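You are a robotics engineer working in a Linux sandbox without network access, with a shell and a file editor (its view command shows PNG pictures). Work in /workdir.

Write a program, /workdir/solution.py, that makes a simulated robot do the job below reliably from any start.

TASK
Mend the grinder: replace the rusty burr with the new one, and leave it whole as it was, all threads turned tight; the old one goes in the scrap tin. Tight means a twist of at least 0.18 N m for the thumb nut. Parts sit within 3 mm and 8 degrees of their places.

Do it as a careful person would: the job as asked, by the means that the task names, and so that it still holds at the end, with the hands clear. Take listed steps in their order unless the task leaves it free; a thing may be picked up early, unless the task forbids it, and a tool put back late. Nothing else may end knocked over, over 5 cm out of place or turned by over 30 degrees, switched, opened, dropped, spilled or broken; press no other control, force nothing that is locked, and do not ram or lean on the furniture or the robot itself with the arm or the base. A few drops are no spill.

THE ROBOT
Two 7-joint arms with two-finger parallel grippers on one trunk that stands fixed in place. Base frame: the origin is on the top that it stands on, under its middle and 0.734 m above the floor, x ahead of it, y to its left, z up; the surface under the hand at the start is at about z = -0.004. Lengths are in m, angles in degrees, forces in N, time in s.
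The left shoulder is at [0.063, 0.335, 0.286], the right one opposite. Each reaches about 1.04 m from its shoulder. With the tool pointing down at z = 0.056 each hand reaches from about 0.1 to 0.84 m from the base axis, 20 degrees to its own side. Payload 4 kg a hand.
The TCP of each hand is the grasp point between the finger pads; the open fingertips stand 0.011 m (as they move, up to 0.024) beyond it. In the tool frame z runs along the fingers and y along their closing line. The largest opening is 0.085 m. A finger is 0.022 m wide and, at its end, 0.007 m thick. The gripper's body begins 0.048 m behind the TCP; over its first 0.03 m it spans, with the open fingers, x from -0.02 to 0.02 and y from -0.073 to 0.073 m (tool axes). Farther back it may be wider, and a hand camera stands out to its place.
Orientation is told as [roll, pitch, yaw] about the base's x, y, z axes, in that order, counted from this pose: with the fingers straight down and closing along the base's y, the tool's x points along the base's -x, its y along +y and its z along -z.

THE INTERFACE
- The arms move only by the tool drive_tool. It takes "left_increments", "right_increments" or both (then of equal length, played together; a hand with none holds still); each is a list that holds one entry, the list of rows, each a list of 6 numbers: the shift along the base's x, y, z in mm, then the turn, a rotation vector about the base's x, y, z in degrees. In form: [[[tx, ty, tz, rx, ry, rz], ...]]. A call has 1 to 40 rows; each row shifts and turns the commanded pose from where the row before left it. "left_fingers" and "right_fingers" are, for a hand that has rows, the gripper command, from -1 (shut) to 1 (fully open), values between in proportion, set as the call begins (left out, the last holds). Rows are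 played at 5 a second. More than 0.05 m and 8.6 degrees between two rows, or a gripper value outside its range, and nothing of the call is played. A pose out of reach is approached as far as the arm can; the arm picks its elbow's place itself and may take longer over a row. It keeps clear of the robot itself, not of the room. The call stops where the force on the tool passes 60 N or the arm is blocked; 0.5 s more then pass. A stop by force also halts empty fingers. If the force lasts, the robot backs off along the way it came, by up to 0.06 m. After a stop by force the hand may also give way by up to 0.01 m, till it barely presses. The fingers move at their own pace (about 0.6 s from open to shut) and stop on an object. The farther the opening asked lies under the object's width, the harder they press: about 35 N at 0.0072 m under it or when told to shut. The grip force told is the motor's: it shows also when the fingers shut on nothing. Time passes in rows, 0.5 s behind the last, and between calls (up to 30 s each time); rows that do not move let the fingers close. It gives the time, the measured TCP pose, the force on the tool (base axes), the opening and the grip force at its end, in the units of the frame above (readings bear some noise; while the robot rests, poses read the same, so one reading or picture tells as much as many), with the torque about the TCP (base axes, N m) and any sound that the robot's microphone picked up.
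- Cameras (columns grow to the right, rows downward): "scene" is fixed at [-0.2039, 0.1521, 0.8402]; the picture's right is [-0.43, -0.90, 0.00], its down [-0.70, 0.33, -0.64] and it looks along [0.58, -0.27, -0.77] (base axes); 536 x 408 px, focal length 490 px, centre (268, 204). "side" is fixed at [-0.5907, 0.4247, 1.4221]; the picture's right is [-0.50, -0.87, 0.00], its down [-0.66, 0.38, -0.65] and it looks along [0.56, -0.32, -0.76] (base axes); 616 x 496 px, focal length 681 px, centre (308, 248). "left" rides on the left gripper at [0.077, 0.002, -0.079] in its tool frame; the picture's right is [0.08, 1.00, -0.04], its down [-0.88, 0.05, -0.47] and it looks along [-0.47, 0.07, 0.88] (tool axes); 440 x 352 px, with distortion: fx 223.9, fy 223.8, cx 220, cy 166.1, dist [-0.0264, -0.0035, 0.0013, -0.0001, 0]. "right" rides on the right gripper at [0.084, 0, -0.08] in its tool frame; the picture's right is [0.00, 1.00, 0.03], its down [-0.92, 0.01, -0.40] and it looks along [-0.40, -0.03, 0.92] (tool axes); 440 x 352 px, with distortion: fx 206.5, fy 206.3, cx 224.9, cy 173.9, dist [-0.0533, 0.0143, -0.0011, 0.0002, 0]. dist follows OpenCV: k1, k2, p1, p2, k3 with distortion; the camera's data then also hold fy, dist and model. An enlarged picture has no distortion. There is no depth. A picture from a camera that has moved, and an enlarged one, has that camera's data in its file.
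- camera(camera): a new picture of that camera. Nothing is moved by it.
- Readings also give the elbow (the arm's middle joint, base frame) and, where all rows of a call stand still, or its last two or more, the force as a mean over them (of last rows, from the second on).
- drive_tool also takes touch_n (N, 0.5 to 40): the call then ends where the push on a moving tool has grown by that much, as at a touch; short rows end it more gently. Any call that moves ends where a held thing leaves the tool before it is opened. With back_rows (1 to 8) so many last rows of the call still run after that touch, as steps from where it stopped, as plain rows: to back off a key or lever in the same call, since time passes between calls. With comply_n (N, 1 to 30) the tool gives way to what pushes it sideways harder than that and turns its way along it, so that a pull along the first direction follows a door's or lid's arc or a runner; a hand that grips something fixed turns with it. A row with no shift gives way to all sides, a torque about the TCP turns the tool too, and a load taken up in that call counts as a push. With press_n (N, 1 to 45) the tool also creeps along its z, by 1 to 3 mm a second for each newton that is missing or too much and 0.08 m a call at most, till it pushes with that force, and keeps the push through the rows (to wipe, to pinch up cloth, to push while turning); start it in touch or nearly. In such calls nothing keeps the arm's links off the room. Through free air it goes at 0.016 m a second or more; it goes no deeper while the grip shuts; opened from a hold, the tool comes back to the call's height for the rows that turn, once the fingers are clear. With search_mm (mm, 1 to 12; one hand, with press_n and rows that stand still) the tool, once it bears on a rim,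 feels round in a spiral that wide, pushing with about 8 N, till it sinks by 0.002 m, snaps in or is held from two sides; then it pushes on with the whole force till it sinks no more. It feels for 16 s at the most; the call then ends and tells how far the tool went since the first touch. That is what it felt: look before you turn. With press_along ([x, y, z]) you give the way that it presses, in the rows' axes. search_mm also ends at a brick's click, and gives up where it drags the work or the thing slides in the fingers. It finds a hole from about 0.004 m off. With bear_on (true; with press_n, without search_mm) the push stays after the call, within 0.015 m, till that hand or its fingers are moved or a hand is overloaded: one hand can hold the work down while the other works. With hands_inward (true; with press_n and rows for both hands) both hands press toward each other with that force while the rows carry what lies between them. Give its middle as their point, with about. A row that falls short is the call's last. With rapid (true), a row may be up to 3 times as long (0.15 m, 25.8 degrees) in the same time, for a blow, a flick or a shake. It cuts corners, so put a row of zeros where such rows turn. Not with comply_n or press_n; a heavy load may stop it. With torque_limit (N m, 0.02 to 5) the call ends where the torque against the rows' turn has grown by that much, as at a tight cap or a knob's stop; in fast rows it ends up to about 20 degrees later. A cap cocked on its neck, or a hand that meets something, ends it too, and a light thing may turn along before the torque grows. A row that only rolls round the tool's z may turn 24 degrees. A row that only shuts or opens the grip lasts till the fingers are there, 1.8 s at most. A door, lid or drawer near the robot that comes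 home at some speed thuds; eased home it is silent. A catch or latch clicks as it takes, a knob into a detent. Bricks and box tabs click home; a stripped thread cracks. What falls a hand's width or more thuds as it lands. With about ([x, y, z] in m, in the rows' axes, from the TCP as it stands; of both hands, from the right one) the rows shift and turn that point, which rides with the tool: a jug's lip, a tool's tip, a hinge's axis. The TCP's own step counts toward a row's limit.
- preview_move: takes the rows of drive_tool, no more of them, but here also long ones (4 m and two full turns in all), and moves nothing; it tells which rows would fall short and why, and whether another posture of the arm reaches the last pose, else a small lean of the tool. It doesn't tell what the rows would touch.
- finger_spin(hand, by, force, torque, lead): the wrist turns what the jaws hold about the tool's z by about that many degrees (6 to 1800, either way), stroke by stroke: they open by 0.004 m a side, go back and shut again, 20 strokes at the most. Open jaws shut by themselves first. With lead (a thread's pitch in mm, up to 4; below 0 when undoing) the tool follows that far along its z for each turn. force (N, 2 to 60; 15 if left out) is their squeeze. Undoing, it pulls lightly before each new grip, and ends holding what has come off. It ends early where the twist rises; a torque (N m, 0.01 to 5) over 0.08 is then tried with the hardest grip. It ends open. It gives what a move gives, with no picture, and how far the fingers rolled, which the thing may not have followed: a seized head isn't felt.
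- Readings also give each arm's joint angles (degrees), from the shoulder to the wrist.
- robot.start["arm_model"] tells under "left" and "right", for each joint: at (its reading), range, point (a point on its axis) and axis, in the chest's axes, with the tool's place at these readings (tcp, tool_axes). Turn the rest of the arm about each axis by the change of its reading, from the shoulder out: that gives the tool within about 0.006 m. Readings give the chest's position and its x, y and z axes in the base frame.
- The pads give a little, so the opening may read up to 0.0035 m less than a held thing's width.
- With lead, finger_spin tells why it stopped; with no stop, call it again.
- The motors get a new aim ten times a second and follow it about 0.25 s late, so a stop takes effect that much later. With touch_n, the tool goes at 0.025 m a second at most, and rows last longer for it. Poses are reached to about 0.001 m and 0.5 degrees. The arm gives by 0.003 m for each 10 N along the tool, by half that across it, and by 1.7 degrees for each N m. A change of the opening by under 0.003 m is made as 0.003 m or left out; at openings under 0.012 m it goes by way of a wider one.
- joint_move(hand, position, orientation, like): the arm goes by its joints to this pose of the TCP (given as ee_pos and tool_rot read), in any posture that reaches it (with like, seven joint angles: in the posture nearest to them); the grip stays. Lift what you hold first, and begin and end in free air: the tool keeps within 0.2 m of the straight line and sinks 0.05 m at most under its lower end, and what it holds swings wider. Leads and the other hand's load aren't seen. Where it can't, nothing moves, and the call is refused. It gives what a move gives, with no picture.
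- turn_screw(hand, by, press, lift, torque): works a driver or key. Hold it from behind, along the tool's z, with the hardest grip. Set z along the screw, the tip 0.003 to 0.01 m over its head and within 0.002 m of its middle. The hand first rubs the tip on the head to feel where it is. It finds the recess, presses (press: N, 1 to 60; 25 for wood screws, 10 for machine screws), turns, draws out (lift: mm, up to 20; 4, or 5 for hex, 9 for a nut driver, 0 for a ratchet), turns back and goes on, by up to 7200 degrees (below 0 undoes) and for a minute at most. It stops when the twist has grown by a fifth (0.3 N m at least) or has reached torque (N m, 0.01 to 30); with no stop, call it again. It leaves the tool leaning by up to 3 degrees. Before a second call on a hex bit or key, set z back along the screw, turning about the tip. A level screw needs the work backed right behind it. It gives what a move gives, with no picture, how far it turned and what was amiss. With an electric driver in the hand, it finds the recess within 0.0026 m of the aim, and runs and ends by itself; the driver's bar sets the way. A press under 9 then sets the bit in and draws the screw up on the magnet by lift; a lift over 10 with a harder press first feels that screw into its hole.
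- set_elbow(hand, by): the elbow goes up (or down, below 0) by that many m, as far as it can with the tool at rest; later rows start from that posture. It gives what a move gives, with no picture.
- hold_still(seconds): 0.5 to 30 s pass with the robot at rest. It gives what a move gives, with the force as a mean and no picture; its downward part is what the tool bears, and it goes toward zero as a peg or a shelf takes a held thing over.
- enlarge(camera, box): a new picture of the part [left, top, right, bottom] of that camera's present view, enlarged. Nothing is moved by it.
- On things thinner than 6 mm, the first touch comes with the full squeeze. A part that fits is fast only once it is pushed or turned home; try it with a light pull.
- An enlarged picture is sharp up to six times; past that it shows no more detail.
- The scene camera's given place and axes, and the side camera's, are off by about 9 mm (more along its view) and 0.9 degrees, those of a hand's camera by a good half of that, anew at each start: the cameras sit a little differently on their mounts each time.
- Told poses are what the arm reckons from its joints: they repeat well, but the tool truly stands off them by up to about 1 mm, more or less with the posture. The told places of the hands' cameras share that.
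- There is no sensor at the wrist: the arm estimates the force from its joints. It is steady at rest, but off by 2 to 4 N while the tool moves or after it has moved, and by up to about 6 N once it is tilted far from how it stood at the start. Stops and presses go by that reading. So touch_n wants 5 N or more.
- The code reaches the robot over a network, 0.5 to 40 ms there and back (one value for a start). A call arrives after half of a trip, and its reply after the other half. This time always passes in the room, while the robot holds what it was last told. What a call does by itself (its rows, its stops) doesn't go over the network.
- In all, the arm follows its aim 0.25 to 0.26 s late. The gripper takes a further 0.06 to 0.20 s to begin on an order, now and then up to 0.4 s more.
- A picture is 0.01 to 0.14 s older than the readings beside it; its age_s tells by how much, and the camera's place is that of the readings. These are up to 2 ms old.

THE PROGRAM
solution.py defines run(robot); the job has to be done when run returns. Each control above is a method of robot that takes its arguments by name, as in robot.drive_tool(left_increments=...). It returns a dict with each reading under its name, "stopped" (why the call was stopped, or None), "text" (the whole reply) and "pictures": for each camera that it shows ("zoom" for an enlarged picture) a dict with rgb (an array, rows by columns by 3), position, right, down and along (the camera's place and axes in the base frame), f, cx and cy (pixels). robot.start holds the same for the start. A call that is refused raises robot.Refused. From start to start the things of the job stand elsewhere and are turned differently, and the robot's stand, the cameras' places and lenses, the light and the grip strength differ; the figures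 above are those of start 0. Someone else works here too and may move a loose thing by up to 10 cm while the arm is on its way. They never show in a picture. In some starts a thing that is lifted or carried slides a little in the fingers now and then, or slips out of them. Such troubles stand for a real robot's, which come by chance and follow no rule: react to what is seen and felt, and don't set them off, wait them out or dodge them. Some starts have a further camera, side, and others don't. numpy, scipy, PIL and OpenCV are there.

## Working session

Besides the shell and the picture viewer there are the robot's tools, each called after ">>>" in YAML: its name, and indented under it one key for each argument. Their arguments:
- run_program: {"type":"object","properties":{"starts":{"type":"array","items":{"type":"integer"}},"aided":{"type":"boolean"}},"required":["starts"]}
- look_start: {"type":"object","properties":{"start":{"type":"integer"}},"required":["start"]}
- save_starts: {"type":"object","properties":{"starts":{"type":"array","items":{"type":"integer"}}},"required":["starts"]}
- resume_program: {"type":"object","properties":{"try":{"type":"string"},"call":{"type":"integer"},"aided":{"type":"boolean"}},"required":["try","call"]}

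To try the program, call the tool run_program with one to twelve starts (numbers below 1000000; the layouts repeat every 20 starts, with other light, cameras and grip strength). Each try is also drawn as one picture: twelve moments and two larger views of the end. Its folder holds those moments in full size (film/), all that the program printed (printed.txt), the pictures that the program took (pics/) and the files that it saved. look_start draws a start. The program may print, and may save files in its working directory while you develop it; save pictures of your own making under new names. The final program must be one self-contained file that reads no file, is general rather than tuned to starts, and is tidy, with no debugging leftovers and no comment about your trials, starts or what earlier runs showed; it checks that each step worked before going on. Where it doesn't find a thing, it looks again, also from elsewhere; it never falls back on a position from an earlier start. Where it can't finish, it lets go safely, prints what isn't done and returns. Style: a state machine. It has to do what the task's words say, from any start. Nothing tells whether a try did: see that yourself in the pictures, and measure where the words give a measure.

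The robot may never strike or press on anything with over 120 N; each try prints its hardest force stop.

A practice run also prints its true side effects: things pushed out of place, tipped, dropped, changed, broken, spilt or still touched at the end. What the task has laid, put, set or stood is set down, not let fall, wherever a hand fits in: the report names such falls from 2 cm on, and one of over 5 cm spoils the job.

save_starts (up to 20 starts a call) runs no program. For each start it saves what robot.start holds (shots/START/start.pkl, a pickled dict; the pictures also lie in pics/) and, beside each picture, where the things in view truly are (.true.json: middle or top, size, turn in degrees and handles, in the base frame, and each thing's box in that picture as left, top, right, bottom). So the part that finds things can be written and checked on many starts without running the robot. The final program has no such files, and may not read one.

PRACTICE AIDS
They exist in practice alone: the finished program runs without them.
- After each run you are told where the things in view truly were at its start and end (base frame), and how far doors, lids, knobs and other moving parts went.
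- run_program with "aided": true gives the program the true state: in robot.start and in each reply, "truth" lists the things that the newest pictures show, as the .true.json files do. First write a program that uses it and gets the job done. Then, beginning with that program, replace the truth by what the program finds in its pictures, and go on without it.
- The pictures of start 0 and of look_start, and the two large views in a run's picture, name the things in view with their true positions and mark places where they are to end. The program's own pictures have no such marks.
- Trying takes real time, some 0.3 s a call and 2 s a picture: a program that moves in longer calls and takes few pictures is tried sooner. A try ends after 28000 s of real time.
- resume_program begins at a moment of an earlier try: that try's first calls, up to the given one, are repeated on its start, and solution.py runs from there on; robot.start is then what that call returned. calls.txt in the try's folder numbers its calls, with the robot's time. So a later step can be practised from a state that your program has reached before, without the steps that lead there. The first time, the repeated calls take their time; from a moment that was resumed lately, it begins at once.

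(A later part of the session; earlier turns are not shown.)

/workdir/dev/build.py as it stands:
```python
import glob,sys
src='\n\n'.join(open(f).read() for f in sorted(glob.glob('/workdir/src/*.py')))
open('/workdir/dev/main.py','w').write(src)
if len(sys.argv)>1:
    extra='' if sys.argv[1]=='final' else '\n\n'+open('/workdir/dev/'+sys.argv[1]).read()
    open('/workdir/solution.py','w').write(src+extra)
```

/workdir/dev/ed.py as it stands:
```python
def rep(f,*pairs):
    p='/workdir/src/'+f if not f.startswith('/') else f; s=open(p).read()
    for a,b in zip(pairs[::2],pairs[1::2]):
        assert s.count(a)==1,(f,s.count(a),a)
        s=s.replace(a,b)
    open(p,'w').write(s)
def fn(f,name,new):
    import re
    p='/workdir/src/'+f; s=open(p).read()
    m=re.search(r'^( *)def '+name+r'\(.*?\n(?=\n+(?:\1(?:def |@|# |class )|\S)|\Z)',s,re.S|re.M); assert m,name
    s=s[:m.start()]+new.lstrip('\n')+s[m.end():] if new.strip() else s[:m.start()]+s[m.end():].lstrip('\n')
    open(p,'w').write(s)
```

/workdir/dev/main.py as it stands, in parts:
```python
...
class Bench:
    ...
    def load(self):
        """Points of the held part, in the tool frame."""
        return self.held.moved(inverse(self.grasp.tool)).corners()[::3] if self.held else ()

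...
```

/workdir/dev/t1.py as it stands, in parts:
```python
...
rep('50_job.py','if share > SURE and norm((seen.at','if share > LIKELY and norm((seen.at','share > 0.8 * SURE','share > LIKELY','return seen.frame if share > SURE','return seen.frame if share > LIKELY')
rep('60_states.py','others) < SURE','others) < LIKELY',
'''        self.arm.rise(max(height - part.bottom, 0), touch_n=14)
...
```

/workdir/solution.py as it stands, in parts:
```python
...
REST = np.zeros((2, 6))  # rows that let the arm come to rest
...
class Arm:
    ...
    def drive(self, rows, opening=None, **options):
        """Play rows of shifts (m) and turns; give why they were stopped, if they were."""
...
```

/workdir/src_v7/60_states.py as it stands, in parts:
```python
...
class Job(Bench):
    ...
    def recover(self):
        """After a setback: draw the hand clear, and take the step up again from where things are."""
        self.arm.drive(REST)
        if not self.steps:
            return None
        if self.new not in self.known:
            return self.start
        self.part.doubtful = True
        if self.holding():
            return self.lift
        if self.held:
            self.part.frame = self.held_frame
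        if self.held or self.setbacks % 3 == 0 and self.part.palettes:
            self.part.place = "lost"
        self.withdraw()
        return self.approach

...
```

```bash
cd /workdir/runs/046_start1037 && python - <<'E'
L=[l.split() for l in open('calls.txt')]
t=0
out=[]
for l in L:
    out.append(f"{l[0]}{ {'drive_tool':'d','enlarge':'E','set_elbow':'elb','joint_move':'JM'}[l[3]] }{float(l[1])-t:.1f}"); t=float(l[1])
print(' '.join(out[:70])); print(); print(' '.join(out[118:385]))
E
cd /workdir/dev; sed -n 1,200p hooks.py | head -120
```

```text
1d1.2 2d1.6 3JM8.1 4d0.8 5d1.1 6JM7.5 7d2.1 8d2.2 9d2.1 10d1.9 11d1.9 12E0.0 13E0.1 14d1.5 15d1.5 16E0.0 17E0.0 18d2.0 19d1.9 20d1.7 21d1.7 22E0.1 23E0.0 24d2.1 25d2.1 26d2.2 27d2.1 28d2.1 29d1.9 30d2.0 31d1.9 32d2.1 33d2.1 34d2.1 35d2.0 36d1.9 37E0.0 38E0.0 39d1.6 40d1.5 41E0.0 42E0.0 43d1.9 44d2.0 45d1.7 46d1.7 47E0.0 48E0.0 49d10.6 50d1.5 51d1.5 52E0.1 53d3.9 54E0.0 55d4.0 56E0.0 57d3.9 58E0.1 59d1.9 60E0.0 61E4.3 62E1.3 63E0.3 64d2.9 65d7.0 66E0.0 67E0.4 68d1.3 69d3.0 70d1.0

119d3.3 120d1.2 121d1.1 122d1.9 123d1.6 124E0.0 125d6.0 126E0.0 127d2.4 128d2.5 129d0.9 130d2.0 131E0.0 132d1.0 133d3.9 134E0.1 135E0.3 136d1.4 137d3.1 138d1.0 139d2.4 140E0.1 141d4.8 142E0.0 143d2.7 144d2.7 145d0.9 146d1.9 147E0.1 148d1.0 149elb1.8 150d2.1 151d2.2 152d2.1 153d1.9 154d1.9 155d1.9 156d2.0 157E0.0 158E0.3 159d1.6 160d4.4 161d1.1 162d5.8 163E0.0 164d4.0 165d2.1 166d1.9 167d1.9 168E0.1 169d2.9 170d2.7 171d0.9 172d1.9 173E0.1 174d2.9 175d2.2 176d2.1 177d2.1 178d2.1 179d1.9 180d2.0 181d1.9 182d1.9 183d0.8 184d2.1 185d2.1 186d2.1 187d2.2 188d2.1 189d2.1 190d2.1 191d1.9 192E0.1 193d3.9 194E0.0 195d4.0 196E0.0 197d4.1 198E0.0 199d1.8 200E0.0 201d3.0 202d1.9 203d1.9 204d1.9 205d2.0 206elb2.1 207d1.9 208E0.1 209E0.1 210d1.2 211d4.4 212d0.9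 213d5.8 214E0.0 215d2.3 216d1.8 217d1.7 218E0.0 219d2.0 220E0.1 221d2.5 222d2.5 223d1.1 224d1.9 225E0.1 226E0.1 227elb2.1 228d2.1 229d2.2 230d2.1 231d2.1 232d1.9 233d1.9 234d2.0 235d1.9 236d1.9 237d1.2 238d2.2 239d2.2 240d2.1 241d2.1 242d1.9 243d1.9 244d2.0 245d1.9 246d1.9 247E0.0 248d1.2 249d3.1 250d1.0 251d2.5 252E0.0 253d2.6 254d2.1 255d2.0 256elb3.9 257d1.9 258d1.9 259E0.0 260d1.5 261d1.1 262E0.0 263d1.6 264d8.6 265d1.5 266d2.3 267E0.1 268d1.3 269d2.2 270d2.3 271d1.9 272d2.0 273E0.0 274d1.8 275d3.2 276d0.9 277d2.5 278E0.1 279d2.7 280d1.9 281d1.7 282d1.7 283E0.1 284d1.4 285d1.1 286E0.1 287d1.7 288d8.6 289d1.0 290d2.3 291E0.0 292d1.4 293d2.2 294d2.1 295d2.1 296d2.2 297d2.1 298d1.9 299E0.0 300d6.5 301E0.0 302E0.1 303E0.1 304E4.1 305E4.2 306E4.0 307E3.6 308d5.0 309d5.5 310E0.1 311d15.7 312d2.2 313E0.0 314E0.4 315d4.9 316d3.2 317d1.4 318d2.5 319E0.0 320d5.7 321E0.0 322d1.8 323d1.1 324E0.0 325d1.9 326d2.8 327d0.9 328d2.0 329E0.0 330d1.3 331d3.9 332E0.1 333d1.2 334d3.2 335d1.1 336d1.1 337d0.9 338d2.3 339E0.0 340d2.2 341E0.0 342d2.5 343d1.4 344d1.1 345d2.0 346E0.0 347d3.2 348E0.0 349E0.1 350E0.1 351E0.5 352E0.5 353d1.6 354d3.0 355E0.0 356d4.9 357d4.4 358E0.0 359E0.1 360d1.7 361d3.1 362d1.1 363d2.6 364E0.1 365d2.3 366d1.9 367d2.0 368E0.0 369d1.7 370d1.1 371E0.0 372d1.6 373d1.1 374d1.2 375d1.2 376d3.6 377d1.0 378d6.2 379d0.9 380d1.1 381d3.2 382E0.0 383d1.2 384d1.7 385d3.2
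# ======== development hooks (not part of the final program)
import time as _time, pickle as _pickle, traceback as _tb, os as _os
np.set_printoptions(precision=1, suppress=True, linewidth=250)
_LOG=open('log.txt','w'); _T={}; _K={}; _N=[0]; _t=[0.0]; _JOB=[None]
_os.makedirs('fits',exist_ok=True); _os.makedirs('state',exist_ok=True)
def _log(*a): print('%3d %5.0f'%(_N[0],_t[0]),*a,file=_LOG,flush=True)
class _Robot:
    def __init__(s,r): s.r=r; s.start=r.start; s.Refused=r.Refused; s.upd(r.start)
    def upd(s,o):
        for t in o.get('truth') or []: _T[t['name']]=dict(t,n=_N[0])
    def __getattr__(s,name):
        def call(**kw):
            _N[0]+=1
            try: o=getattr(s.r,name)(**kw)
            except s.Refused as e: _log('REFUSED',name,str(e)[:150]); raise
            s.upd(o); _t[0]=o.get('time',_t[0])
            if name not in ('enlarge','camera','preview_move'):
                h=kw.get('hand') or ('left' if 'left_increments' in kw else 'right')
                extra=[x for x in o['text'].split('\n') if not x.startswith(('time','left_','right_','chest','left joints','right joints'))]
                opts={k:(round(v,2) if isinstance(v,float) else v) for k,v in kw.items() if 'increments' not in k and k not in('hand','like','position','orientation')}
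                _log('   .',name[:5],h[0],len(kw.get(h+'_increments',[[]])[0]),opts or '',np.array(o[h+'_ee_pos'])*1000,o[h+'_tool_rot'],'F',o[h+'_contact_force'],'Mz',o[h+'_ft_torque'][2],'w %.1f'%(o[h+'_gripper_width']*1000),o[h+'_finger_force'],'q',np.array(o[h+'_joint angles']).astype(int),extra or '')
                if 'heard' in o['text']: _log('HEARD',extra)
            return o
        return call
_NAMES={id(NUT):['thumb nut'],id(CRANK):['grinder crank'],id(HOPPER):['brass hopper'],id(BURR):['burr','rusty burr'],id(BASE):['grinder base']}
_fit=View.fit
def _fit2(self,body,shifts,turns=(),others=()):
    import inspect
    share=_fit(self,body,shifts,turns,others); who=inspect.stack()[1].function
    if who=='calibrate': return share
    c=body.moved(pose()).corners(); mid=(c.min(0)+c.max(0))/2
    if body.shape is BASE: mid[2]=c.max(0)[2]/2
    mid=carry(body.frame,mid); names=_NAMES.get(id(body.shape),['?']); ts=[_T[n] for n in names if n in _T]; tr=''
    if ts:
        t=min(ts,key=lambda t:norm(mid-t['centre'])); tr='ERR %s yaw %.0f tilt(true) %s%s'%((mid-t['centre'])*1000,wrap(yaw_of(body.frame)-t['yaw']),t['tilt'],'' if t['n']==_N[0] else ' stale')
        if body.shape is NUT: tr+=' nutyaw %s'%t['yaw']
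    _log('fit',who,names[0],'%.2f'%share,body.at*1000,'yaw %.1f tilt %.1f'%(yaw_of(body.frame),tilt_of(body.frame)),tr)
    im=np.ascontiguousarray(self.rgb[:,:,::-1]).copy()
    P,_=body.edges(self.eye,[*others,*self.fingers])
    for u in self.project(P): cv2.circle(im,tuple(np.clip(np.round(u*16),-1e6,1e6).astype(int).tolist()),10,(0,255,0),-1,cv2.LINE_AA,4)
    cv2.putText(im,'%d %s %.2f'%(_N[0],who,share),(4,16),0,.5,(255,255,0),1); _K[_N[0]]=k=_K.get(_N[0],-1)+1; tag='%03d'%_N[0]+('_%d'%k if k else ''); cv2.imwrite('fits/%s.jpg'%tag,im)
    _pickle.dump(dict(frame=body.frame,scale=body.scale,name=names[0],fix=self.fix.copy(),tool=_JOB[0].arm.tool,opening=_JOB[0].arm.opening,who=who,truth=dict(_T)),open('fits/%s.pkl'%tag,'wb'))
    return share
View.fit=_fit2
_cal=calibrate
def calibrate(views,body,point,sized):
    w=_cal(views,body,point,sized); _log('CAL',len(views),'worst %.2f'%(w*1000),'fix',views[0].fix[:3]*1000,np.degrees(views[0].fix[3:]),'at',body.at*1000,'s %.4f'%body.scale); return w
_SHAPES=dict(NUT=NUT,CRANK=CRANK,HOPPER=HOPPER,BURR=BURR,BASE=BASE,CASE=CASE,LEAFLET=LEAFLET,STAND=STAND)
class _P(_pickle.Pickler):
    def persistent_id(s,o):
        if isinstance(o,_Robot): return 'robot'
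        for k,v in _SHAPES.items():
            if o is v: return k
        if isinstance(o,type) and o.__name__ in ('Job','Tin','Crank','Limb','Grasp','Arm','Part','Body','View','Bar','Lathe'): return o.__name__
def _wrap_state(name):
    f=getattr(Job,name)
    def g(self,*a):
        if len(self.steps)!=_STEP[0]: _STEP[:]=len(self.steps),_N[0]
        if (_N[0]-_STEP[1]>450+130*(_STEP[0] in (8,1)) or _N[0]>1300 or 'end7' in _MODE and _N[0]>420) and name!='give_up': self.setbacks=99
        _log('STATE',name,self.steps[0][0].name if self.steps else '',self.arm.side,'cpu %.0f'%_time.process_time())
        if self.tin: self.tin.colour; self.tin.view=None
        v,self.views=self.views,[]; _P(open('state/%03d_%s.pkl'%(_N[0],name),'wb')).dump(self); self.views=v
        try: return f(self,*a)
        except Exception as e: _log('TROUBLE',name,repr(e),[(x.name,x.lineno) for x in _tb.extract_tb(e.__traceback__)][1:]); raise
    setattr(Job,name,g)
for _n in 'start survey measure approach search grip unscrew lift set_down mount screw_on tighten check recover finish give_up postpone start_thread tip_out'.split():
    if hasattr(Job,_n): _wrap_state(_n)
_MODE=open('/workdir/dev/mode.txt').read().split(); _rng=np.random.default_rng(); _dropped=set()
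_travel=Bench.travel
_WHEN=[m for m in _MODE if m.isdigit()]
for _m in _MODE:
    if _m.startswith('pick'): _WHEN=list(_rng.choice(_WHEN,int(_m[4:]),replace=False))
class _Cap(BaseException): pass
_STEP=[8,0]
def _travel2(self,goal):
    if 'drop' in _MODE and self.held and len(self.steps) not in _dropped and str(len(self.steps)) in _WHEN:
        _dropped.add(len(self.steps)); arm=self.arm; path=arm.route(arm.aim,goal,self.obstacles(),self.load())
        if 'low' in _MODE:
            f=self.reach_free_spot(False); g=shifted(f@self.grasp.tool,Z*.06); _travel(self,g)
            ax=g[:3,0] if self.held is self.crank else g[:3,1]; a=_rng.uniform(50,62)*(1 if self.held.pitch==0 else -1)
            arm.follow(straight(arm.aim,turned(g,ax*a,g[:3,3])))
        elif 'tinside' in _MODE:
            h=self.tin.shape[0].high[:2]; k=_rng.integers(2); p=_rng.uniform(-1,1,2)*h; p[k]=_rng.choice([-1,1])*(h[k]+_rng.choice([-1,1,1])*_rng.uniform(.012,.02))
            f,m=self.best_put(carry(self.tin.frame,[*p,.034]),'tin')
            if m<=0 or not self.reach(f@self.grasp.tool): _dropped.discard(len(self.steps)); return _travel(self,goal)
        elif 'stand' in _MODE:
            for _ in range(30):
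                a=_rng.uniform(-85,30)*arm.mirror[1]; at=turn(Z,a)@[_rng.uniform(.068,.085),0,self.table+.026]
                T=[tool_pose(at,y,p,PAD) for y in range(0,360,15) for p in (-30,20,35)]; m=arm.merit(T,.03,.045,self.obstacles())
                if m.max()>0 and self.reach(shifted(T[m.argmax()],Z*.03)): arm.move(T[m.argmax()]); break
            else: _dropped.discard(len(self.steps)); return _travel(self,goal)
        elif 'hop' in _MODE:
            a=_rng.uniform(0,360); arm.follow(straight(arm.aim,shifted(arm.aim,turn(Z,a)[:,0]*_rng.uniform(.02,.03))))
        else:
            arm.follow(path[:_rng.integers(1,min(len(path),12))]); arm.follow(straight(arm.aim,turned(arm.aim,np.r_[_rng.normal(size=2)*7,0],arm.aim[:3,3])))
        if 'stand' in _MODE: arm.jaws(.045); arm.rise(.03)
        else: arm.jaws(.06)
        arm.jaws(0); raise Trouble('TEST DROP')
    _travel(self,goal)
Bench.travel=_travel2
_cl=Bench.correct_lie
def _cl2(self,part):
    before=tilt_of(part.frame); r=_cl(self,part); t=_T.get({'crank':'grinder crank','hopper':'brass hopper','new burr':'burr'}.get(part.name,part.name),{})
    if part.doubtful and part.place!='grinder': _log('REVIEW',part.name,'changed' if r else 'kept','%.0f -> %.0f'%(before,tilt_of(part.frame)),'true',t.get('tilt'))
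    return r
Bench.correct_lie=_cl2
_fl=Bench.find_loose
def _fl2(self,part):
    r=_fl(self,part)
    if r and 'confuse' in _MODE and part is self.nut and _rng.uniform()<.6:
        b=part.moved(turned(part.frame,unit(np.cross(part.frame[:3,2],Z+.01*X))*180,part.middle)); part.settle(shifted(b.frame,Z*(part.bottom-b.bottom))); _log('CONFUSED')
    return r
Bench.find_loose=_fl2
_meas=Job.measure
def _meas2(self):
    s=_meas(self); L=[b for b in self.known if b.shape is LEAFLET]; e=lambda b,n,k='centre': round(1000*norm((b.middle-_T[n][k])[:2])) if n in _T else '?'
    _log('FRONT tin',e(self.tin,'scrap','top'),np.array(self.tin.colour),'leaflet',[(e(b,'grinder leaflet'),round(wrap(yaw_of(b.frame)-_T['grinder leaflet']['yaw']))) for b in L],'burr',self.new.place,e(self.new,'burr'),'crank',round(wrap(self.crank.seat_yaw-_T['grinder crank']['yaw'])),'hopper',round(wrap(self.hopper.seat_yaw-_T['brass hopper']['yaw'],120)),'table %.1f'%(1000*(self.table-_T['grinder base']['foot_top_z'][0])),'setbacks',self.setbacks)
    return None if 'endm' in _MODE else s
Job.measure=_meas2
_next=Job.next_step
```

```bash
cd /workdir/runs/046_start1037/pics && python - <<'E'
import cv2,glob,numpy as np
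ids=[159,342,354,357,363,377,384,386,392,401,404,410]
ims=[]
for i in ids:
    im=cv2.resize(cv2.imread(glob.glob('%03d*.png'%i)[0]),(400,320)); cv2.putText(im,str(i),(4,20),0,.7,(255,255,0),2); ims.append(im)
cv2.imwrite('/tmp/m.png',np.vstack([np.hstack(ims[k:k+4]) for k in (0,4,8)]))
E
```

```text
(no output)
```

View /tmp/m.png

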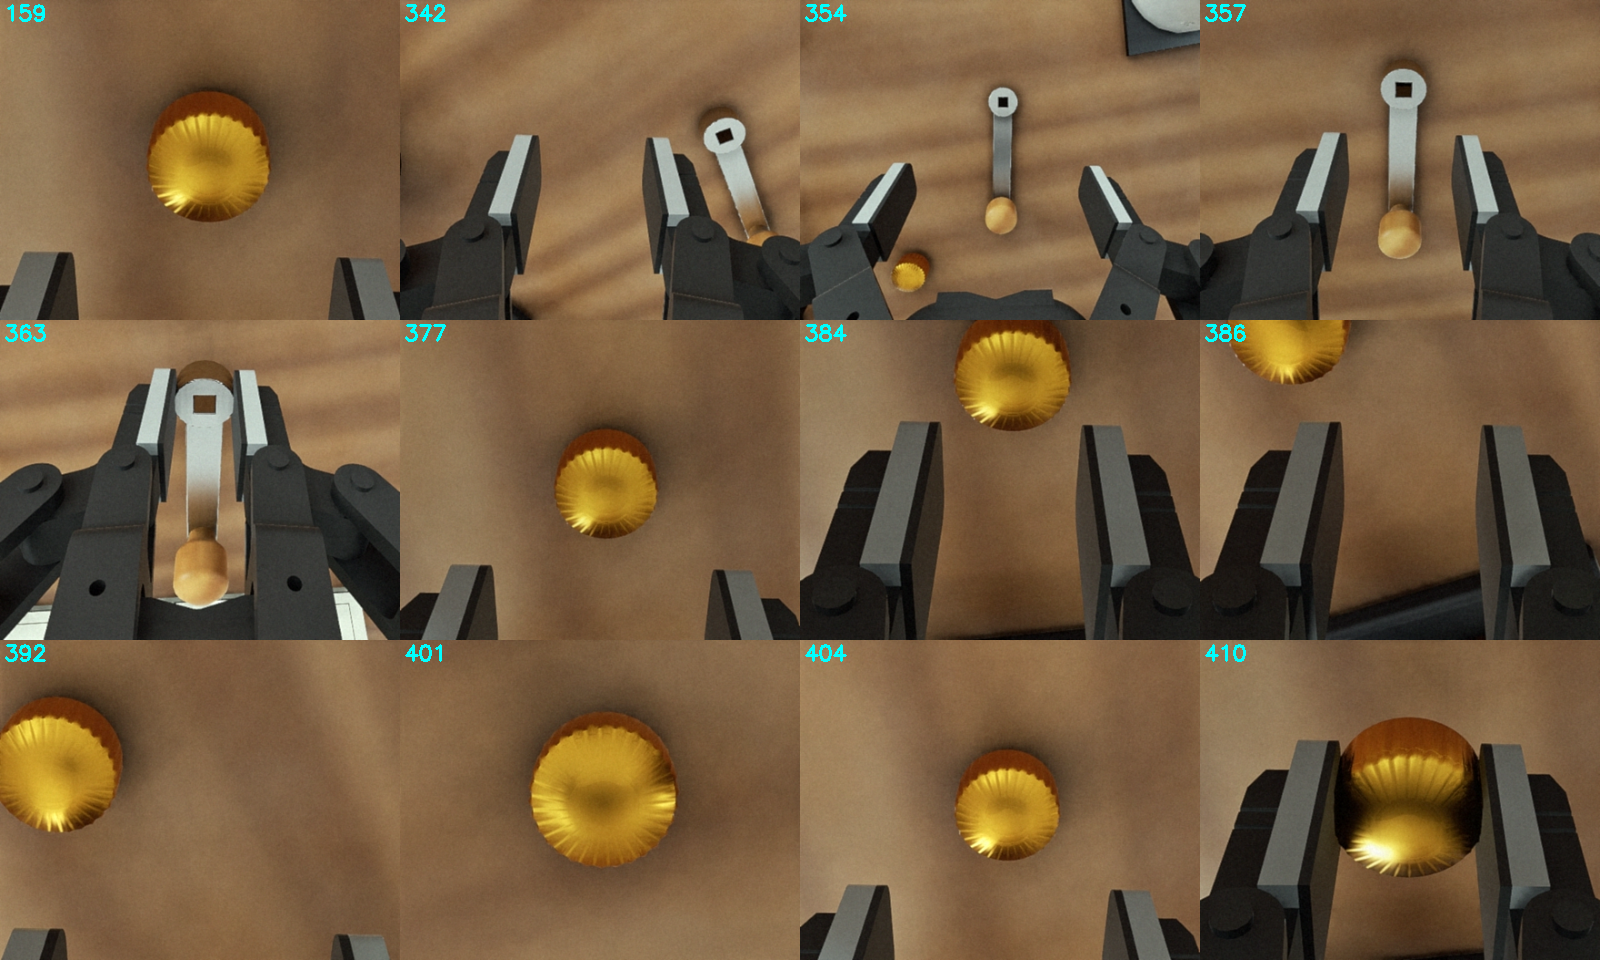

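```bash
cd /workdir/runs && cat > /workdir/dev/calls.py <<'E'
import sys,glob,json,numpy as np
np.set_printoptions(precision=2,suppress=True)
d='/workdir/runs/'+sys.argv[1]
L=[l.split() for l in open(d+'/calls.txt')]
f=iter([x for x in sorted(glob.glob(d+'/pics/*.json')) if '/000' not in x])
t=0;out=[]
for l in L:
    if l[3]=='enlarge':
        x=next(f); out.append(f"E{x.split('/')[-1][:3]}"+(str(np.array(json.load(open(x))['position'])) if len(sys.argv)>4 else ''))
    else: out.append(f"{l[0]}{ {'drive_tool':'d','set_elbow':'elb','joint_move':'JM'}[l[3]] }{float(l[1])-t:.1f}")
    t=float(l[1])
print(' '.join(out[int(sys.argv[2]):int(sys.argv[3])]))
E
python ../dev/calls.py 046_start1041 0 350; echo; python ../dev/calls.py 045_start1029 110 310
```

```text
1d1.2 2d1.1 3JM7.9 4d0.7 5d1.3 6JM8.3 7d2.1 8d2.1 9d2.1 10d1.9 11d1.9 E015 E016 14d1.6 15d1.5 E020 E021 18d1.9 19d1.9 20d1.7 21d1.7 E027 E028 24d2.1 25d2.1 26d2.1 27d2.1 28d2.1 29d1.9 30d1.9 31d1.9 32d2.2 33d2.1 34d2.1 35d1.9 36d1.9 E047 E048 39d1.5 40d1.5 E051 E052 43d2.0 44d1.9 45d1.7 46d1.7 E058 E059 49d11.4 50d1.7 51d1.5 E064 53d3.9 E067 55d4.3 E069 57d3.9 E072 59d2.0 E074 E075 E077 E078 64d2.4 65d6.9 E082 E083 68d1.2 69d3.0 70d0.9 71d3.3 72d1.1 73d3.0 74d1.1 75d1.1 76d2.9 77d1.3 78d3.0 79d1.1 80d1.1 81d3.0 82d1.7 83d3.1 84d1.1 85d1.3 86d3.0 87d1.3 88d3.0 89d1.1 90d1.1 91d3.0 92d1.3 93d2.9 94d1.1 95d0.9 96d3.0 97d1.3 98d3.0 99d1.1 100d1.1 101d3.0 102d1.5 103d3.0 104d1.1 105d0.9 106d2.9 107d1.4 108d2.9 109d1.2 110d0.9 111d1.4 112d2.9 113d0.9 114d3.0 115d1.1 116d1.1 117d1.3 118d3.7 119d1.7 120d2.9 121d1.2 122d1.1 123d1.9 124d1.5 E151 126d4.5 E153 128d2.4 129d2.1 130d1.0 131d1.9 E159 133d1.0 134d3.9 E162 E163 137d1.4 138d3.1 139d1.1 140d2.5 E169 142d4.5 E171 144d2.7 145d2.2 146d0.9 147d1.8 E177 149d1.0 150d5.5 E180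 E181 153d1.6 154d4.5 155d0.9 156d5.8 E187 158d4.6 E189 160d2.9 161d2.2 162d1.1 163d1.9 E195 165d2.8 166d2.1 167d1.9 168d1.9 169d1.9 170d1.9 171d1.9 172d0.7 173d2.1 174d2.1 175d2.2 176d1.8 177d2.0 178d1.9 179d1.9 180d1.9 E214 182d3.9 E216 184d3.9 E218 186d3.9 E220 188d1.9 E222 190d3.1 191elb3.0 192d2.1 193d1.9 194d2.0 195d2.2 196d1.9 E231 E232 199d1.2 200d4.4 201d0.9 202d5.8 E238 204d2.2 205d2.0 206d1.6 E242 208d2.1 E244 210d2.5 211d2.1 212d1.1 213d1.9 E250 E251 216d5.4 217JM7.1 218d1.5 219d1.2 220d2.2 221d2.1 222d2.1 223d2.1 224d2.1 225elb2.1 226d2.1 227d1.8 228d0.9 229d0.7 230d2.3 231d0.7 232d1.0 233JM11.1 234d2.3 235d2.1 236d2.2 237d1.9 238d1.9 239d1.9 240d1.9 241d1.9 242elb1.6 243d2.0 E282 E283 246d1.5 247d3.1 248d1.1 249d2.5 E289 251d2.5 252d1.9 253d2.0 E293 255d1.4 256d1.1 E296 258d1.5 259d8.4 260d1.1 261d2.3 E302 263d1.4 264d2.0 265d1.9 266d1.9 267d1.9 268d1.9 269d1.9 E310 271d1.8 272d3.2 273d0.8 274d2.0 275d0.9 276d1.1 277d2.3 278d2.1 E320 E321 E322 E323 283d4.4 284d2.3 E326 286d22.0 287d2.2 E330 E331 290d4.6 291d3.1 292d1.1 293d2.4 E336 295d4.6 E338 297d1.4 298d1.1 E341 300d2.1 301d8.4 302d0.9 303d2.3 E347 305d1.3 306d6.0 E350 308d1.5 309d3.1 310d1.1 311d2.4 E355 313d5.0 E357 315d1.7 316d1.1 E360 318d1.8 319d2.8 320d1.1 321d1.9 E366 323d1.3 324d3.7 E369 326d1.2 327d3.0 328d1.1 329d2.5 E374 331d6.4 E376 333d1.7 334d1.2 E379 336d1.5 337d1.7 338d5.9 339d0.9 340d1.3 341d3.3 E387 343d1.1 344d1.2 345d2.9 346d1.5 347d3.1 E393 349d1.2 350d0.9

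111d1.1 112d1.1 113d3.0 114d0.9 115d3.2 116d1.1 117d1.1 118d3.0 119d0.9 120d3.1 121d1.1 122d1.1 123d3.0 124d0.9 125d3.1 126d1.1 127d1.1 128d1.9 129d1.6 E157 131d6.2 E160 133d2.4 134d2.4 135d1.2 136d1.9 E165 138d1.0 139d3.9 E168 E169 142d1.4 143d3.1 144d1.1 145d2.5 E175 147d7.2 E178 149d2.7 150d2.5 151d1.1 152d1.9 E183 154d1.1 155d3.9 E186 E187 158d1.7 159d4.4 160d1.1 161d5.8 E193 163d4.6 E196 165d2.9 166d2.4 167d0.9 168d1.9 E201 170d1.9 171d1.9 172d1.9 173d1.7 174d1.7 E208 E209 177d1.3 178d4.3 179d1.1 180d3.5 181d0.8 182d1.1 183d1.1 184d1.7 185d1.3 186d1.9 187d2.0 188d1.9 189d1.9 E224 191d5.0 E226 E227 E228 E229 E230 197d1.1 198d2.1 199d1.9 E234 201d9.5 202d2.2 203d2.1 204d2.1 205d2.1 206d2.1 207elb2.1 208d2.1 209d1.9 E245 E246 212d1.5 213d3.0 214d1.0 215d5.7 216d2.2 217d2.1 218d2.0 E255 220d3.3 E257 E258 223d2.8 E260 225d2.4 226d2.2 227d1.1 228d1.9 E266 E267 E268 232d1.3 233d5.0 E271 235d1.2 236d3.0 237d1.1 238d2.5 E276 240d2.3 241d1.9 242d1.7 243d1.7 E282 245d1.4 246d1.1 E285 248d1.5 249d8.4 250d0.9 251d2.3 E290 253d1.3 254d2.0 255d1.7 E295 257d1.7 258d3.1 259d1.1 260d2.4 E300 262d2.7 263d1.7 264d1.7 E304 266d1.4 267d1.1 E307 269d1.9 270d8.4 271d0.9 272d2.3 E313 274d1.3 275d6.1 E316 277d1.5 278d3.1 279d1.0 280d2.5 E321 282d6.9 E323 284d1.7 285d1.1 E327 287d1.8 288d1.4 289d1.1 290d2.2 291d2.3 292d1.2 293d0.9 294d1.9 E336 296d1.2 297d5.4 E339 299d1.2 300d3.1 301d1.1 302d2.6 E345 304d7.7 E347 306d1.7 307d1.1 E350 309d1.5 310d1.7
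```

```bash
cd /workdir/dev && python - <<'E'
from ed import rep
rep('60_states.py',
"""        self.arm.drive(REST)
        if not self.steps:""","""        self.arm.drive(REST, 0 if self.held else None)  # a stop may have halted empty fingers half open
        if not self.steps:""")
E
cd /workdir && python dev/build.py final && awk 'length>120' solution.py | wc -l && python -c "import solution" && diff solution.py solution_045.py; cp solution.py solution_047.py; rm -rf src_v8; cp -r src src_v8
```

```text
0
1916c1916
<         self.arm.drive(REST, 0 if self.held else None)  # a stop may have halted empty fingers half open
---
>         self.arm.drive(REST)
```

>>> run_program:
  starts: [3100,3101,3102,3103,3104,3105,3106,3107,3108,3109,3110,3111]

```text
start 3100: the program ran to its end; ended at 758 s after 425 calls; force stops 0; side effects: none; picture: runs/047_start3100/film.png
truly, at the start (base frame, m): grinder base middle [0.201, -0.014, 0.088], turned -57.0 degrees; burr middle [0.248, 0.098, 0.015], turned -84.0 degrees; brass hopper middle [0.201, -0.014, 0.118], turned -57.0 degrees; grinder crank middle [0.223, -0.048, 0.173], turned -57.0 degrees; thumb nut middle [0.201, -0.014, 0.178], turned -57.0 degrees; rusty burr middle [0.201, -0.014, 0.098], turned -57.0 degrees; scrap top [0.273, -0.336, 0.0], turned -83.0 degrees; grinder leaflet middle [0.467, -0.178, 0.129], turned -80.0 degrees
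truly, at the end (base frame, m): grinder base middle [0.202, -0.015, 0.088], turned -58.0 degrees; burr middle [0.202, -0.015, 0.098], turned -83.0 degrees; brass hopper middle [0.202, -0.015, 0.118], turned -58.0 degrees; grinder crank middle [0.222, -0.049, 0.173], turned -60.0 degrees; thumb nut middle [0.202, -0.015, 0.178], turned -79.0 degrees; rusty burr middle [0.274, -0.335, 0.019], turned -56.0 degrees; scrap top [0.273, -0.336, 0.0], turned -83.0 degrees
The thumb nut took a twist of 0.35 N m.
The grinder is mended.

start 3101: the program ran to its end; ended at 772 s after 422 calls; force stops 0; side effects: none; picture: runs/047_start3101/film.png
truly, at the start (base frame, m): grinder base middle [0.246, 0.026, 0.095], turned -131.0 degrees; burr middle [0.238, 0.226, 0.018], turned -54.0 degrees; brass hopper middle [0.246, 0.026, 0.127], turned -131.0 degrees; grinder crank middle [0.218, -0.006, 0.182], turned -131.0 degrees; thumb nut middle [0.246, 0.026, 0.191], turned -58.0 degrees; rusty burr middle [0.246, 0.026, 0.106], turned -131.0 degrees; scrap top [0.25, -0.194, 0.002], turned -60.0 degrees; grinder leaflet middle [0.52, 0.006, 0.131], turned -91.0 degrees; scrap tin middle [0.25, -0.194, 0.011], turned -60.0 degrees
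truly, at the end (base frame, m): grinder base middle [0.248, 0.025, 0.095], turned -132.0 degrees; burr middle [0.248, 0.025, 0.106], turned -87.0 degrees; brass hopper middle [0.248, 0.026, 0.127], turned -132.0 degrees; grinder crank middle [0.219, -0.005, 0.184], turned -133.0 degrees; thumb nut middle [0.248, 0.025, 0.19], turned -14.0 degrees; rusty burr middle [0.251, -0.193, 0.022], turned -146.0 degrees; scrap top [0.25, -0.194, 0.002], turned -60.0 degrees
Setback: the hand did not follow
The thumb nut took a twist of 0.29 N m.
The grinder is mended.

start 3102: the program ran to its end; ended at 891 s after 472 calls; force stops 0; side effects: none; picture: runs/047_start3102/film.png
truly, at the start (base frame, m): grinder base middle [0.469, 0.017, 0.089], turned 111.0 degrees; burr middle [0.431, -0.191, 0.011], turned 81.0 degrees; brass hopper middle [0.469, 0.017, 0.12], turned 111.0 degrees; grinder crank middle [0.454, 0.056, 0.176], turned 111.0 degrees; thumb nut middle [0.469, 0.017, 0.185], turned -153.0 degrees; rusty burr middle [0.469, 0.017, 0.099], turned 111.0 degrees; scrap top [0.407, 0.19, -0.004], turned 79.0 degrees; grinder leaflet middle [0.207, -0.016, 0.124], turned 100.0 degrees; scrap tin middle [0.407, 0.19, 0.005], turned 79.0 degrees
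truly, at the end (base frame, m): grinder base middle [0.469, 0.017, 0.089], turned 111.0 degrees; burr middle [0.469, 0.017, 0.099], turned -37.0 degrees; brass hopper middle [0.469, 0.017, 0.12], turned 112.0 degrees; grinder crank middle [0.456, 0.056, 0.178], turned 109.0 degrees; thumb nut middle [0.469, 0.017, 0.183], turned -30.0 degrees; rusty burr middle [0.407, 0.189, 0.016], turned 112.0 degrees; scrap top [0.407, 0.19, -0.004], turned 79.0 degrees
Setback: the fingers missed the crank
Setback: the crank does not go down the shaft
The thumb nut took a twist of 0.28 N m.
The grinder is mended.

start 3103: the program ran to its end; ended at 750 s after 421 calls; force stops 0; side effects: none; picture: runs/047_start3103/film.png
truly, at the start (base frame, m): grinder base middle [0.603, 0.042, 0.087], turned 94.0 degrees; burr middle [0.478, -0.188, 0.011], turned 86.0 degrees; brass hopper middle [0.603, 0.042, 0.118], turned 94.0 degrees; grinder crank middle [0.601, 0.083, 0.172], turned 93.0 degrees; thumb nut middle [0.603, 0.042, 0.18], turned 107.0 degrees; rusty burr middle [0.603, 0.042, 0.097], turned 94.0 degrees; scrap top [0.429, 0.214, -0.004], turned 86.0 degrees; scrap tin middle [0.429, 0.214, 0.005], turned 86.0 degrees; grinder leaflet middle [0.204, 0.016, 0.124], turned 89.0 degrees
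truly, at the end (base frame, m): grinder base middle [0.603, 0.042, 0.087], turned 94.0 degrees; burr middle [0.604, 0.042, 0.097], turned 133.0 degrees; brass hopper middle [0.603, 0.042, 0.118], turned 92.0 degrees; grinder crank middle [0.602, 0.083, 0.174], turned 91.0 degrees; thumb nut middle [0.603, 0.042, 0.179], turned -1.0 degrees; rusty burr middle [0.429, 0.214, 0.015], turned 109.0 degrees; scrap top [0.429, 0.214, -0.004], turned 86.0 degrees
The thumb nut took a twist of 0.27 N m.
The grinder is mended.

start 3104: the program ran to its end; ended at 673 s after 372 calls; force stops 0; side effects: none; picture: runs/047_start3104/film.png
truly, at the start (base frame, m): grinder base middle [0.44, -0.045, 0.081], turned 62.0 degrees; burr middle [0.438, -0.225, 0.009], turned 78.0 degrees; brass hopper middle [0.44, -0.045, 0.111], turned 62.0 degrees; grinder crank middle [0.458, -0.01, 0.165], turned 62.0 degrees; thumb nut middle [0.44, -0.045, 0.17], turned 62.0 degrees; rusty burr middle [0.44, -0.045, 0.091], turned 62.0 degrees; scrap top [0.482, 0.235, -0.006], turned 92.0 degrees; grinder leaflet middle [0.188, 0.025, 0.123], turned 79.0 degrees
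truly, at the end (base frame, m): grinder base middle [0.439, -0.046, 0.081], turned 62.0 degrees; burr middle [0.439, -0.046, 0.091], turned 78.0 degrees; brass hopper middle [0.439, -0.045, 0.111], turned 61.0 degrees; grinder crank middle [0.459, -0.012, 0.164], turned 60.0 degrees; thumb nut middle [0.439, -0.046, 0.17], turned -86.0 degrees; rusty burr middle [0.48, 0.236, 0.013], turned -28.0 degrees; scrap top [0.482, 0.235, -0.006], turned 92.0 degrees
The thumb nut took a twist of 0.32 N m.
The grinder is mended.

start 3105: the program ran to its end; ended at 859 s after 583 calls; force stops 0; side effects: none; picture: runs/047_start3105/film.png
truly, at the start (base frame, m): grinder base middle [0.055, 0.193, 0.088], turned -77.0 degrees; burr middle [0.163, 0.274, 0.013], turned -90.0 degrees; brass hopper middle [0.055, 0.193, 0.118], turned -77.0 degrees; grinder crank middle [0.064, 0.154, 0.173], turned -77.0 degrees; thumb nut middle [0.055, 0.193, 0.179], turned -77.0 degrees; rusty burr middle [0.055, 0.193, 0.097], turned -77.0 degrees; scrap top [0.147, -0.106, -0.002], turned -108.0 degrees; grinder leaflet middle [0.458, 0.008, 0.126], turned -87.0 degrees; scrap tin middle [0.147, -0.106, 0.008], turned -108.0 degrees
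truly, at the end (base frame, m): grinder base middle [0.055, 0.193, 0.088], turned -77.0 degrees; burr middle [0.054, 0.194, 0.097], turned -45.0 degrees; brass hopper middle [0.055, 0.193, 0.118], turned -76.0 degrees; grinder crank middle [0.063, 0.154, 0.173], turned -78.0 degrees; thumb nut middle [0.055, 0.193, 0.179], turned -76.0 degrees; rusty burr middle [0.147, -0.106, 0.017], turned -46.0 degrees; scrap top [0.147, -0.106, -0.002], turned -108.0 degrees
The thumb nut took a twist of 0.27 N m.
The grinder is mended.

start 3106: the program ran to its end; ended at 915 s after 490 calls; force stops 0; side effects: none; picture: runs/047_start3106/film.png
truly, at the start (base frame, m): grinder base middle [0.211, -0.025, 0.087], turned 63.0 degrees; burr middle [0.114, -0.172, 0.013], turned 104.0 degrees; brass hopper middle [0.211, -0.025, 0.118], turned 63.0 degrees; grinder crank middle [0.23, 0.01, 0.173], turned 63.0 degrees; thumb nut middle [0.211, -0.025, 0.178], turned 63.0 degrees; rusty burr middle [0.211, -0.025, 0.097], turned 63.0 degrees; scrap top [0.022, 0.195, -0.002], turned 63.0 degrees
truly, at the end (base frame, m): grinder base middle [0.211, -0.023, 0.087], turned 62.0 degrees; burr middle [0.211, -0.023, 0.097], turned 104.0 degrees; brass hopper middle [0.211, -0.023, 0.118], turned 63.0 degrees; grinder crank middle [0.23, 0.012, 0.173], turned 61.0 degrees; thumb nut middle [0.211, -0.023, 0.178], turned -119.0 degrees; rusty burr middle [0.023, 0.195, 0.017], turned 65.0 degrees; scrap top [0.022, 0.195, -0.002], turned 63.0 degrees
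Setback: stopped in row 3 (right hand): the force on the tool changed by as much as was asked; the commanded pose now lies on the row's line, as far along as the tool got
The thumb nut took a twist of 0.29 N m.
The grinder is mended.

start 3107: the program ran to its end; ended at 673 s after 363 calls; force stops 0; side effects: none; picture: runs/047_start3107/film.png
truly, at the start (base frame, m): grinder base middle [0.488, 0.008, 0.088], turned 118.0 degrees; burr middle [0.482, -0.125, 0.011], turned 87.0 degrees; brass hopper middle [0.488, 0.008, 0.119], turned 118.0 degrees; grinder crank middle [0.468, 0.045, 0.176], turned 118.0 degrees; thumb nut middle [0.488, 0.008, 0.182], turned 118.0 degrees; rusty burr middle [0.488, 0.008, 0.098], turned 118.0 degrees; scrap top [0.38, 0.268, -0.005], turned 89.0 degrees; grinder leaflet middle [0.196, -0.003, 0.124], turned 100.0 degrees; scrap tin middle [0.38, 0.268, 0.004], turned 89.0 degrees
truly, at the end (base frame, m): grinder base middle [0.488, 0.008, 0.088], turned 118.0 degrees; burr middle [0.488, 0.008, 0.098], turned -22.0 degrees; brass hopper middle [0.488, 0.008, 0.119], turned 116.0 degrees; grinder crank middle [0.47, 0.045, 0.176], turned 115.0 degrees; thumb nut middle [0.488, 0.008, 0.182], turned -25.0 degrees; rusty burr middle [0.38, 0.269, 0.015], turned 119.0 degrees; scrap top [0.38, 0.268, -0.005], turned 89.0 degrees
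The thumb nut took a twist of 0.28 N m.
The grinder is mended.

start 3108: the program ran to its end; ended at 723 s after 392 calls; force stops 0; side effects: none; picture: runs/047_start3108/film.png
truly, at the start (base frame, m): grinder base middle [0.35, -0.223, 0.089], turned 31.0 degrees; burr middle [0.262, -0.068, 0.015], turned 5.0 degrees; brass hopper middle [0.35, -0.223, 0.119], turned 31.0 degrees; grinder crank middle [0.385, -0.202, 0.171], turned 31.0 degrees; thumb nut middle [0.35, -0.223, 0.179], turned 92.0 degrees; rusty burr middle [0.35, -0.223, 0.098], turned 31.0 degrees; scrap top [0.73, -0.093, 0.001], turned 19.0 degrees; grinder leaflet middle [0.415, 0.194, 0.129], turned 15.0 degrees
truly, at the end (base frame, m): grinder base middle [0.35, -0.223, 0.089], turned 31.0 degrees; burr middle [0.35, -0.223, 0.098], turned -145.0 degrees; brass hopper middle [0.351, -0.222, 0.119], turned 29.0 degrees; grinder crank middle [0.385, -0.203, 0.173], turned 29.0 degrees; thumb nut middle [0.35, -0.223, 0.178], turned 69.0 degrees; rusty burr middle [0.731, -0.092, 0.019], turned 76.0 degrees; scrap top [0.73, -0.093, 0.001], turned 19.0 degrees
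Setback: stopped in row 5 (left hand): the held thing left the tool; the commanded pose is now the measured one
Setback: the fingers missed the hopper
The thumb nut took a twist of 0.26 N m.
The grinder is mended.

start 3109: the program ran to its end; ended at 768 s after 441 calls; force stops 0; side effects: none; picture: runs/047_start3109/film.png
truly, at the start (base frame, m): grinder base middle [0.483, 0.172, 0.092], turned 158.0 degrees; burr middle [0.669, 0.047, 0.014], turned 136.0 degrees; brass hopper middle [0.483, 0.172, 0.124], turned 158.0 degrees; grinder crank middle [0.444, 0.188, 0.179], turned 158.0 degrees; thumb nut middle [0.483, 0.172, 0.188], turned 5.0 degrees; rusty burr middle [0.483, 0.172, 0.102], turned 158.0 degrees; scrap top [0.216, 0.088, -0.001], turned -175.0 degrees; grinder leaflet middle [0.421, -0.209, 0.127], turned 167.0 degrees
truly, at the end (base frame, m): grinder base middle [0.483, 0.172, 0.092], turned 158.0 degrees; burr middle [0.483, 0.172, 0.102], turned -74.0 degrees; brass hopper middle [0.484, 0.172, 0.124], turned 157.0 degrees; grinder crank middle [0.445, 0.189, 0.181], turned 156.0 degrees; thumb nut middle [0.483, 0.172, 0.187], turned -9.0 degrees; rusty burr middle [0.216, 0.088, 0.019], turned 157.0 degrees; scrap top [0.216, 0.088, -0.001], turned -175.0 degrees
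Setback: stopped in row 21 (left hand): the held thing left the tool; the commanded pose is now the measured one
Setback: stopped in row 5 (left hand): the held thing left the tool; the commanded pose is now the measured one
The thumb nut took a twist of 0.28 N m.
The grinder is mended.

start 3110: the program ran to its end; ended at 677 s after 384 calls; force stops 0; side effects: none; picture: runs/047_start3110/film.png
truly, at the start (base frame, m): grinder base middle [0.489, 0.054, 0.085], turned 153.0 degrees; burr middle [0.724, 0.053, 0.012], turned -157.0 degrees; brass hopper middle [0.489, 0.054, 0.115], turned 153.0 degrees; grinder crank middle [0.453, 0.073, 0.168], turned 153.0 degrees; thumb nut middle [0.489, 0.054, 0.176], turned -23.0 degrees; rusty burr middle [0.489, 0.054, 0.095], turned 153.0 degrees; scrap top [0.315, 0.108, -0.003], turned -177.0 degrees; scrap tin middle [0.315, 0.108, 0.005], turned -177.0 degrees; grinder leaflet middle [0.587, -0.21, 0.126], turned 159.0 degrees
truly, at the end (base frame, m): grinder base middle [0.488, 0.054, 0.085], turned 152.0 degrees; burr middle [0.489, 0.054, 0.095], turned -36.0 degrees; brass hopper middle [0.488, 0.054, 0.115], turned 152.0 degrees; grinder crank middle [0.454, 0.073, 0.17], turned 150.0 degrees; thumb nut middle [0.488, 0.054, 0.175], turned 129.0 degrees; rusty burr middle [0.315, 0.107, 0.016], turned -88.0 degrees; scrap top [0.315, 0.108, -0.003], turned -177.0 degrees
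The thumb nut took a twist of 0.42 N m.
The grinder is mended.

start 3111: the program ran to its end; ended at 832 s after 437 calls; force stops 0; side effects: none; picture: runs/047_start3111/film.png
truly, at the start (base frame, m): grinder base middle [0.235, -0.039, 0.094], turned -75.0 degrees; burr middle [0.179, 0.259, 0.017], turned -89.0 degrees; brass hopper middle [0.235, -0.039, 0.126], turned -75.0 degrees; grinder crank middle [0.246, -0.08, 0.18], turned -75.0 degrees; thumb nut middle [0.235, -0.039, 0.19], turned -87.0 degrees; rusty burr middle [0.235, -0.039, 0.104], turned -75.0 degrees; scrap top [0.165, -0.207, 0.001], turned -97.0 degrees; grinder leaflet middle [0.485, -0.001, 0.13], turned -109.0 degrees
truly, at the end (base frame, m): grinder base middle [0.235, -0.039, 0.094], turned -75.0 degrees; burr middle [0.235, -0.039, 0.104], turned -59.0 degrees; brass hopper middle [0.235, -0.039, 0.126], turned 43.0 degrees; grinder crank middle [0.245, -0.079, 0.182], turned -77.0 degrees; thumb nut middle [0.235, -0.039, 0.188], turned 72.0 degrees; rusty burr middle [0.166, -0.208, 0.021], turned -124.0 degrees; scrap top [0.165, -0.207, 0.001], turned -97.0 degrees
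Setback: stopped in row 7 (right hand): the held thing left the tool; the commanded pose is now the measured one
The thumb nut took a twist of 0.37 N m.
The grinder is mended.
```

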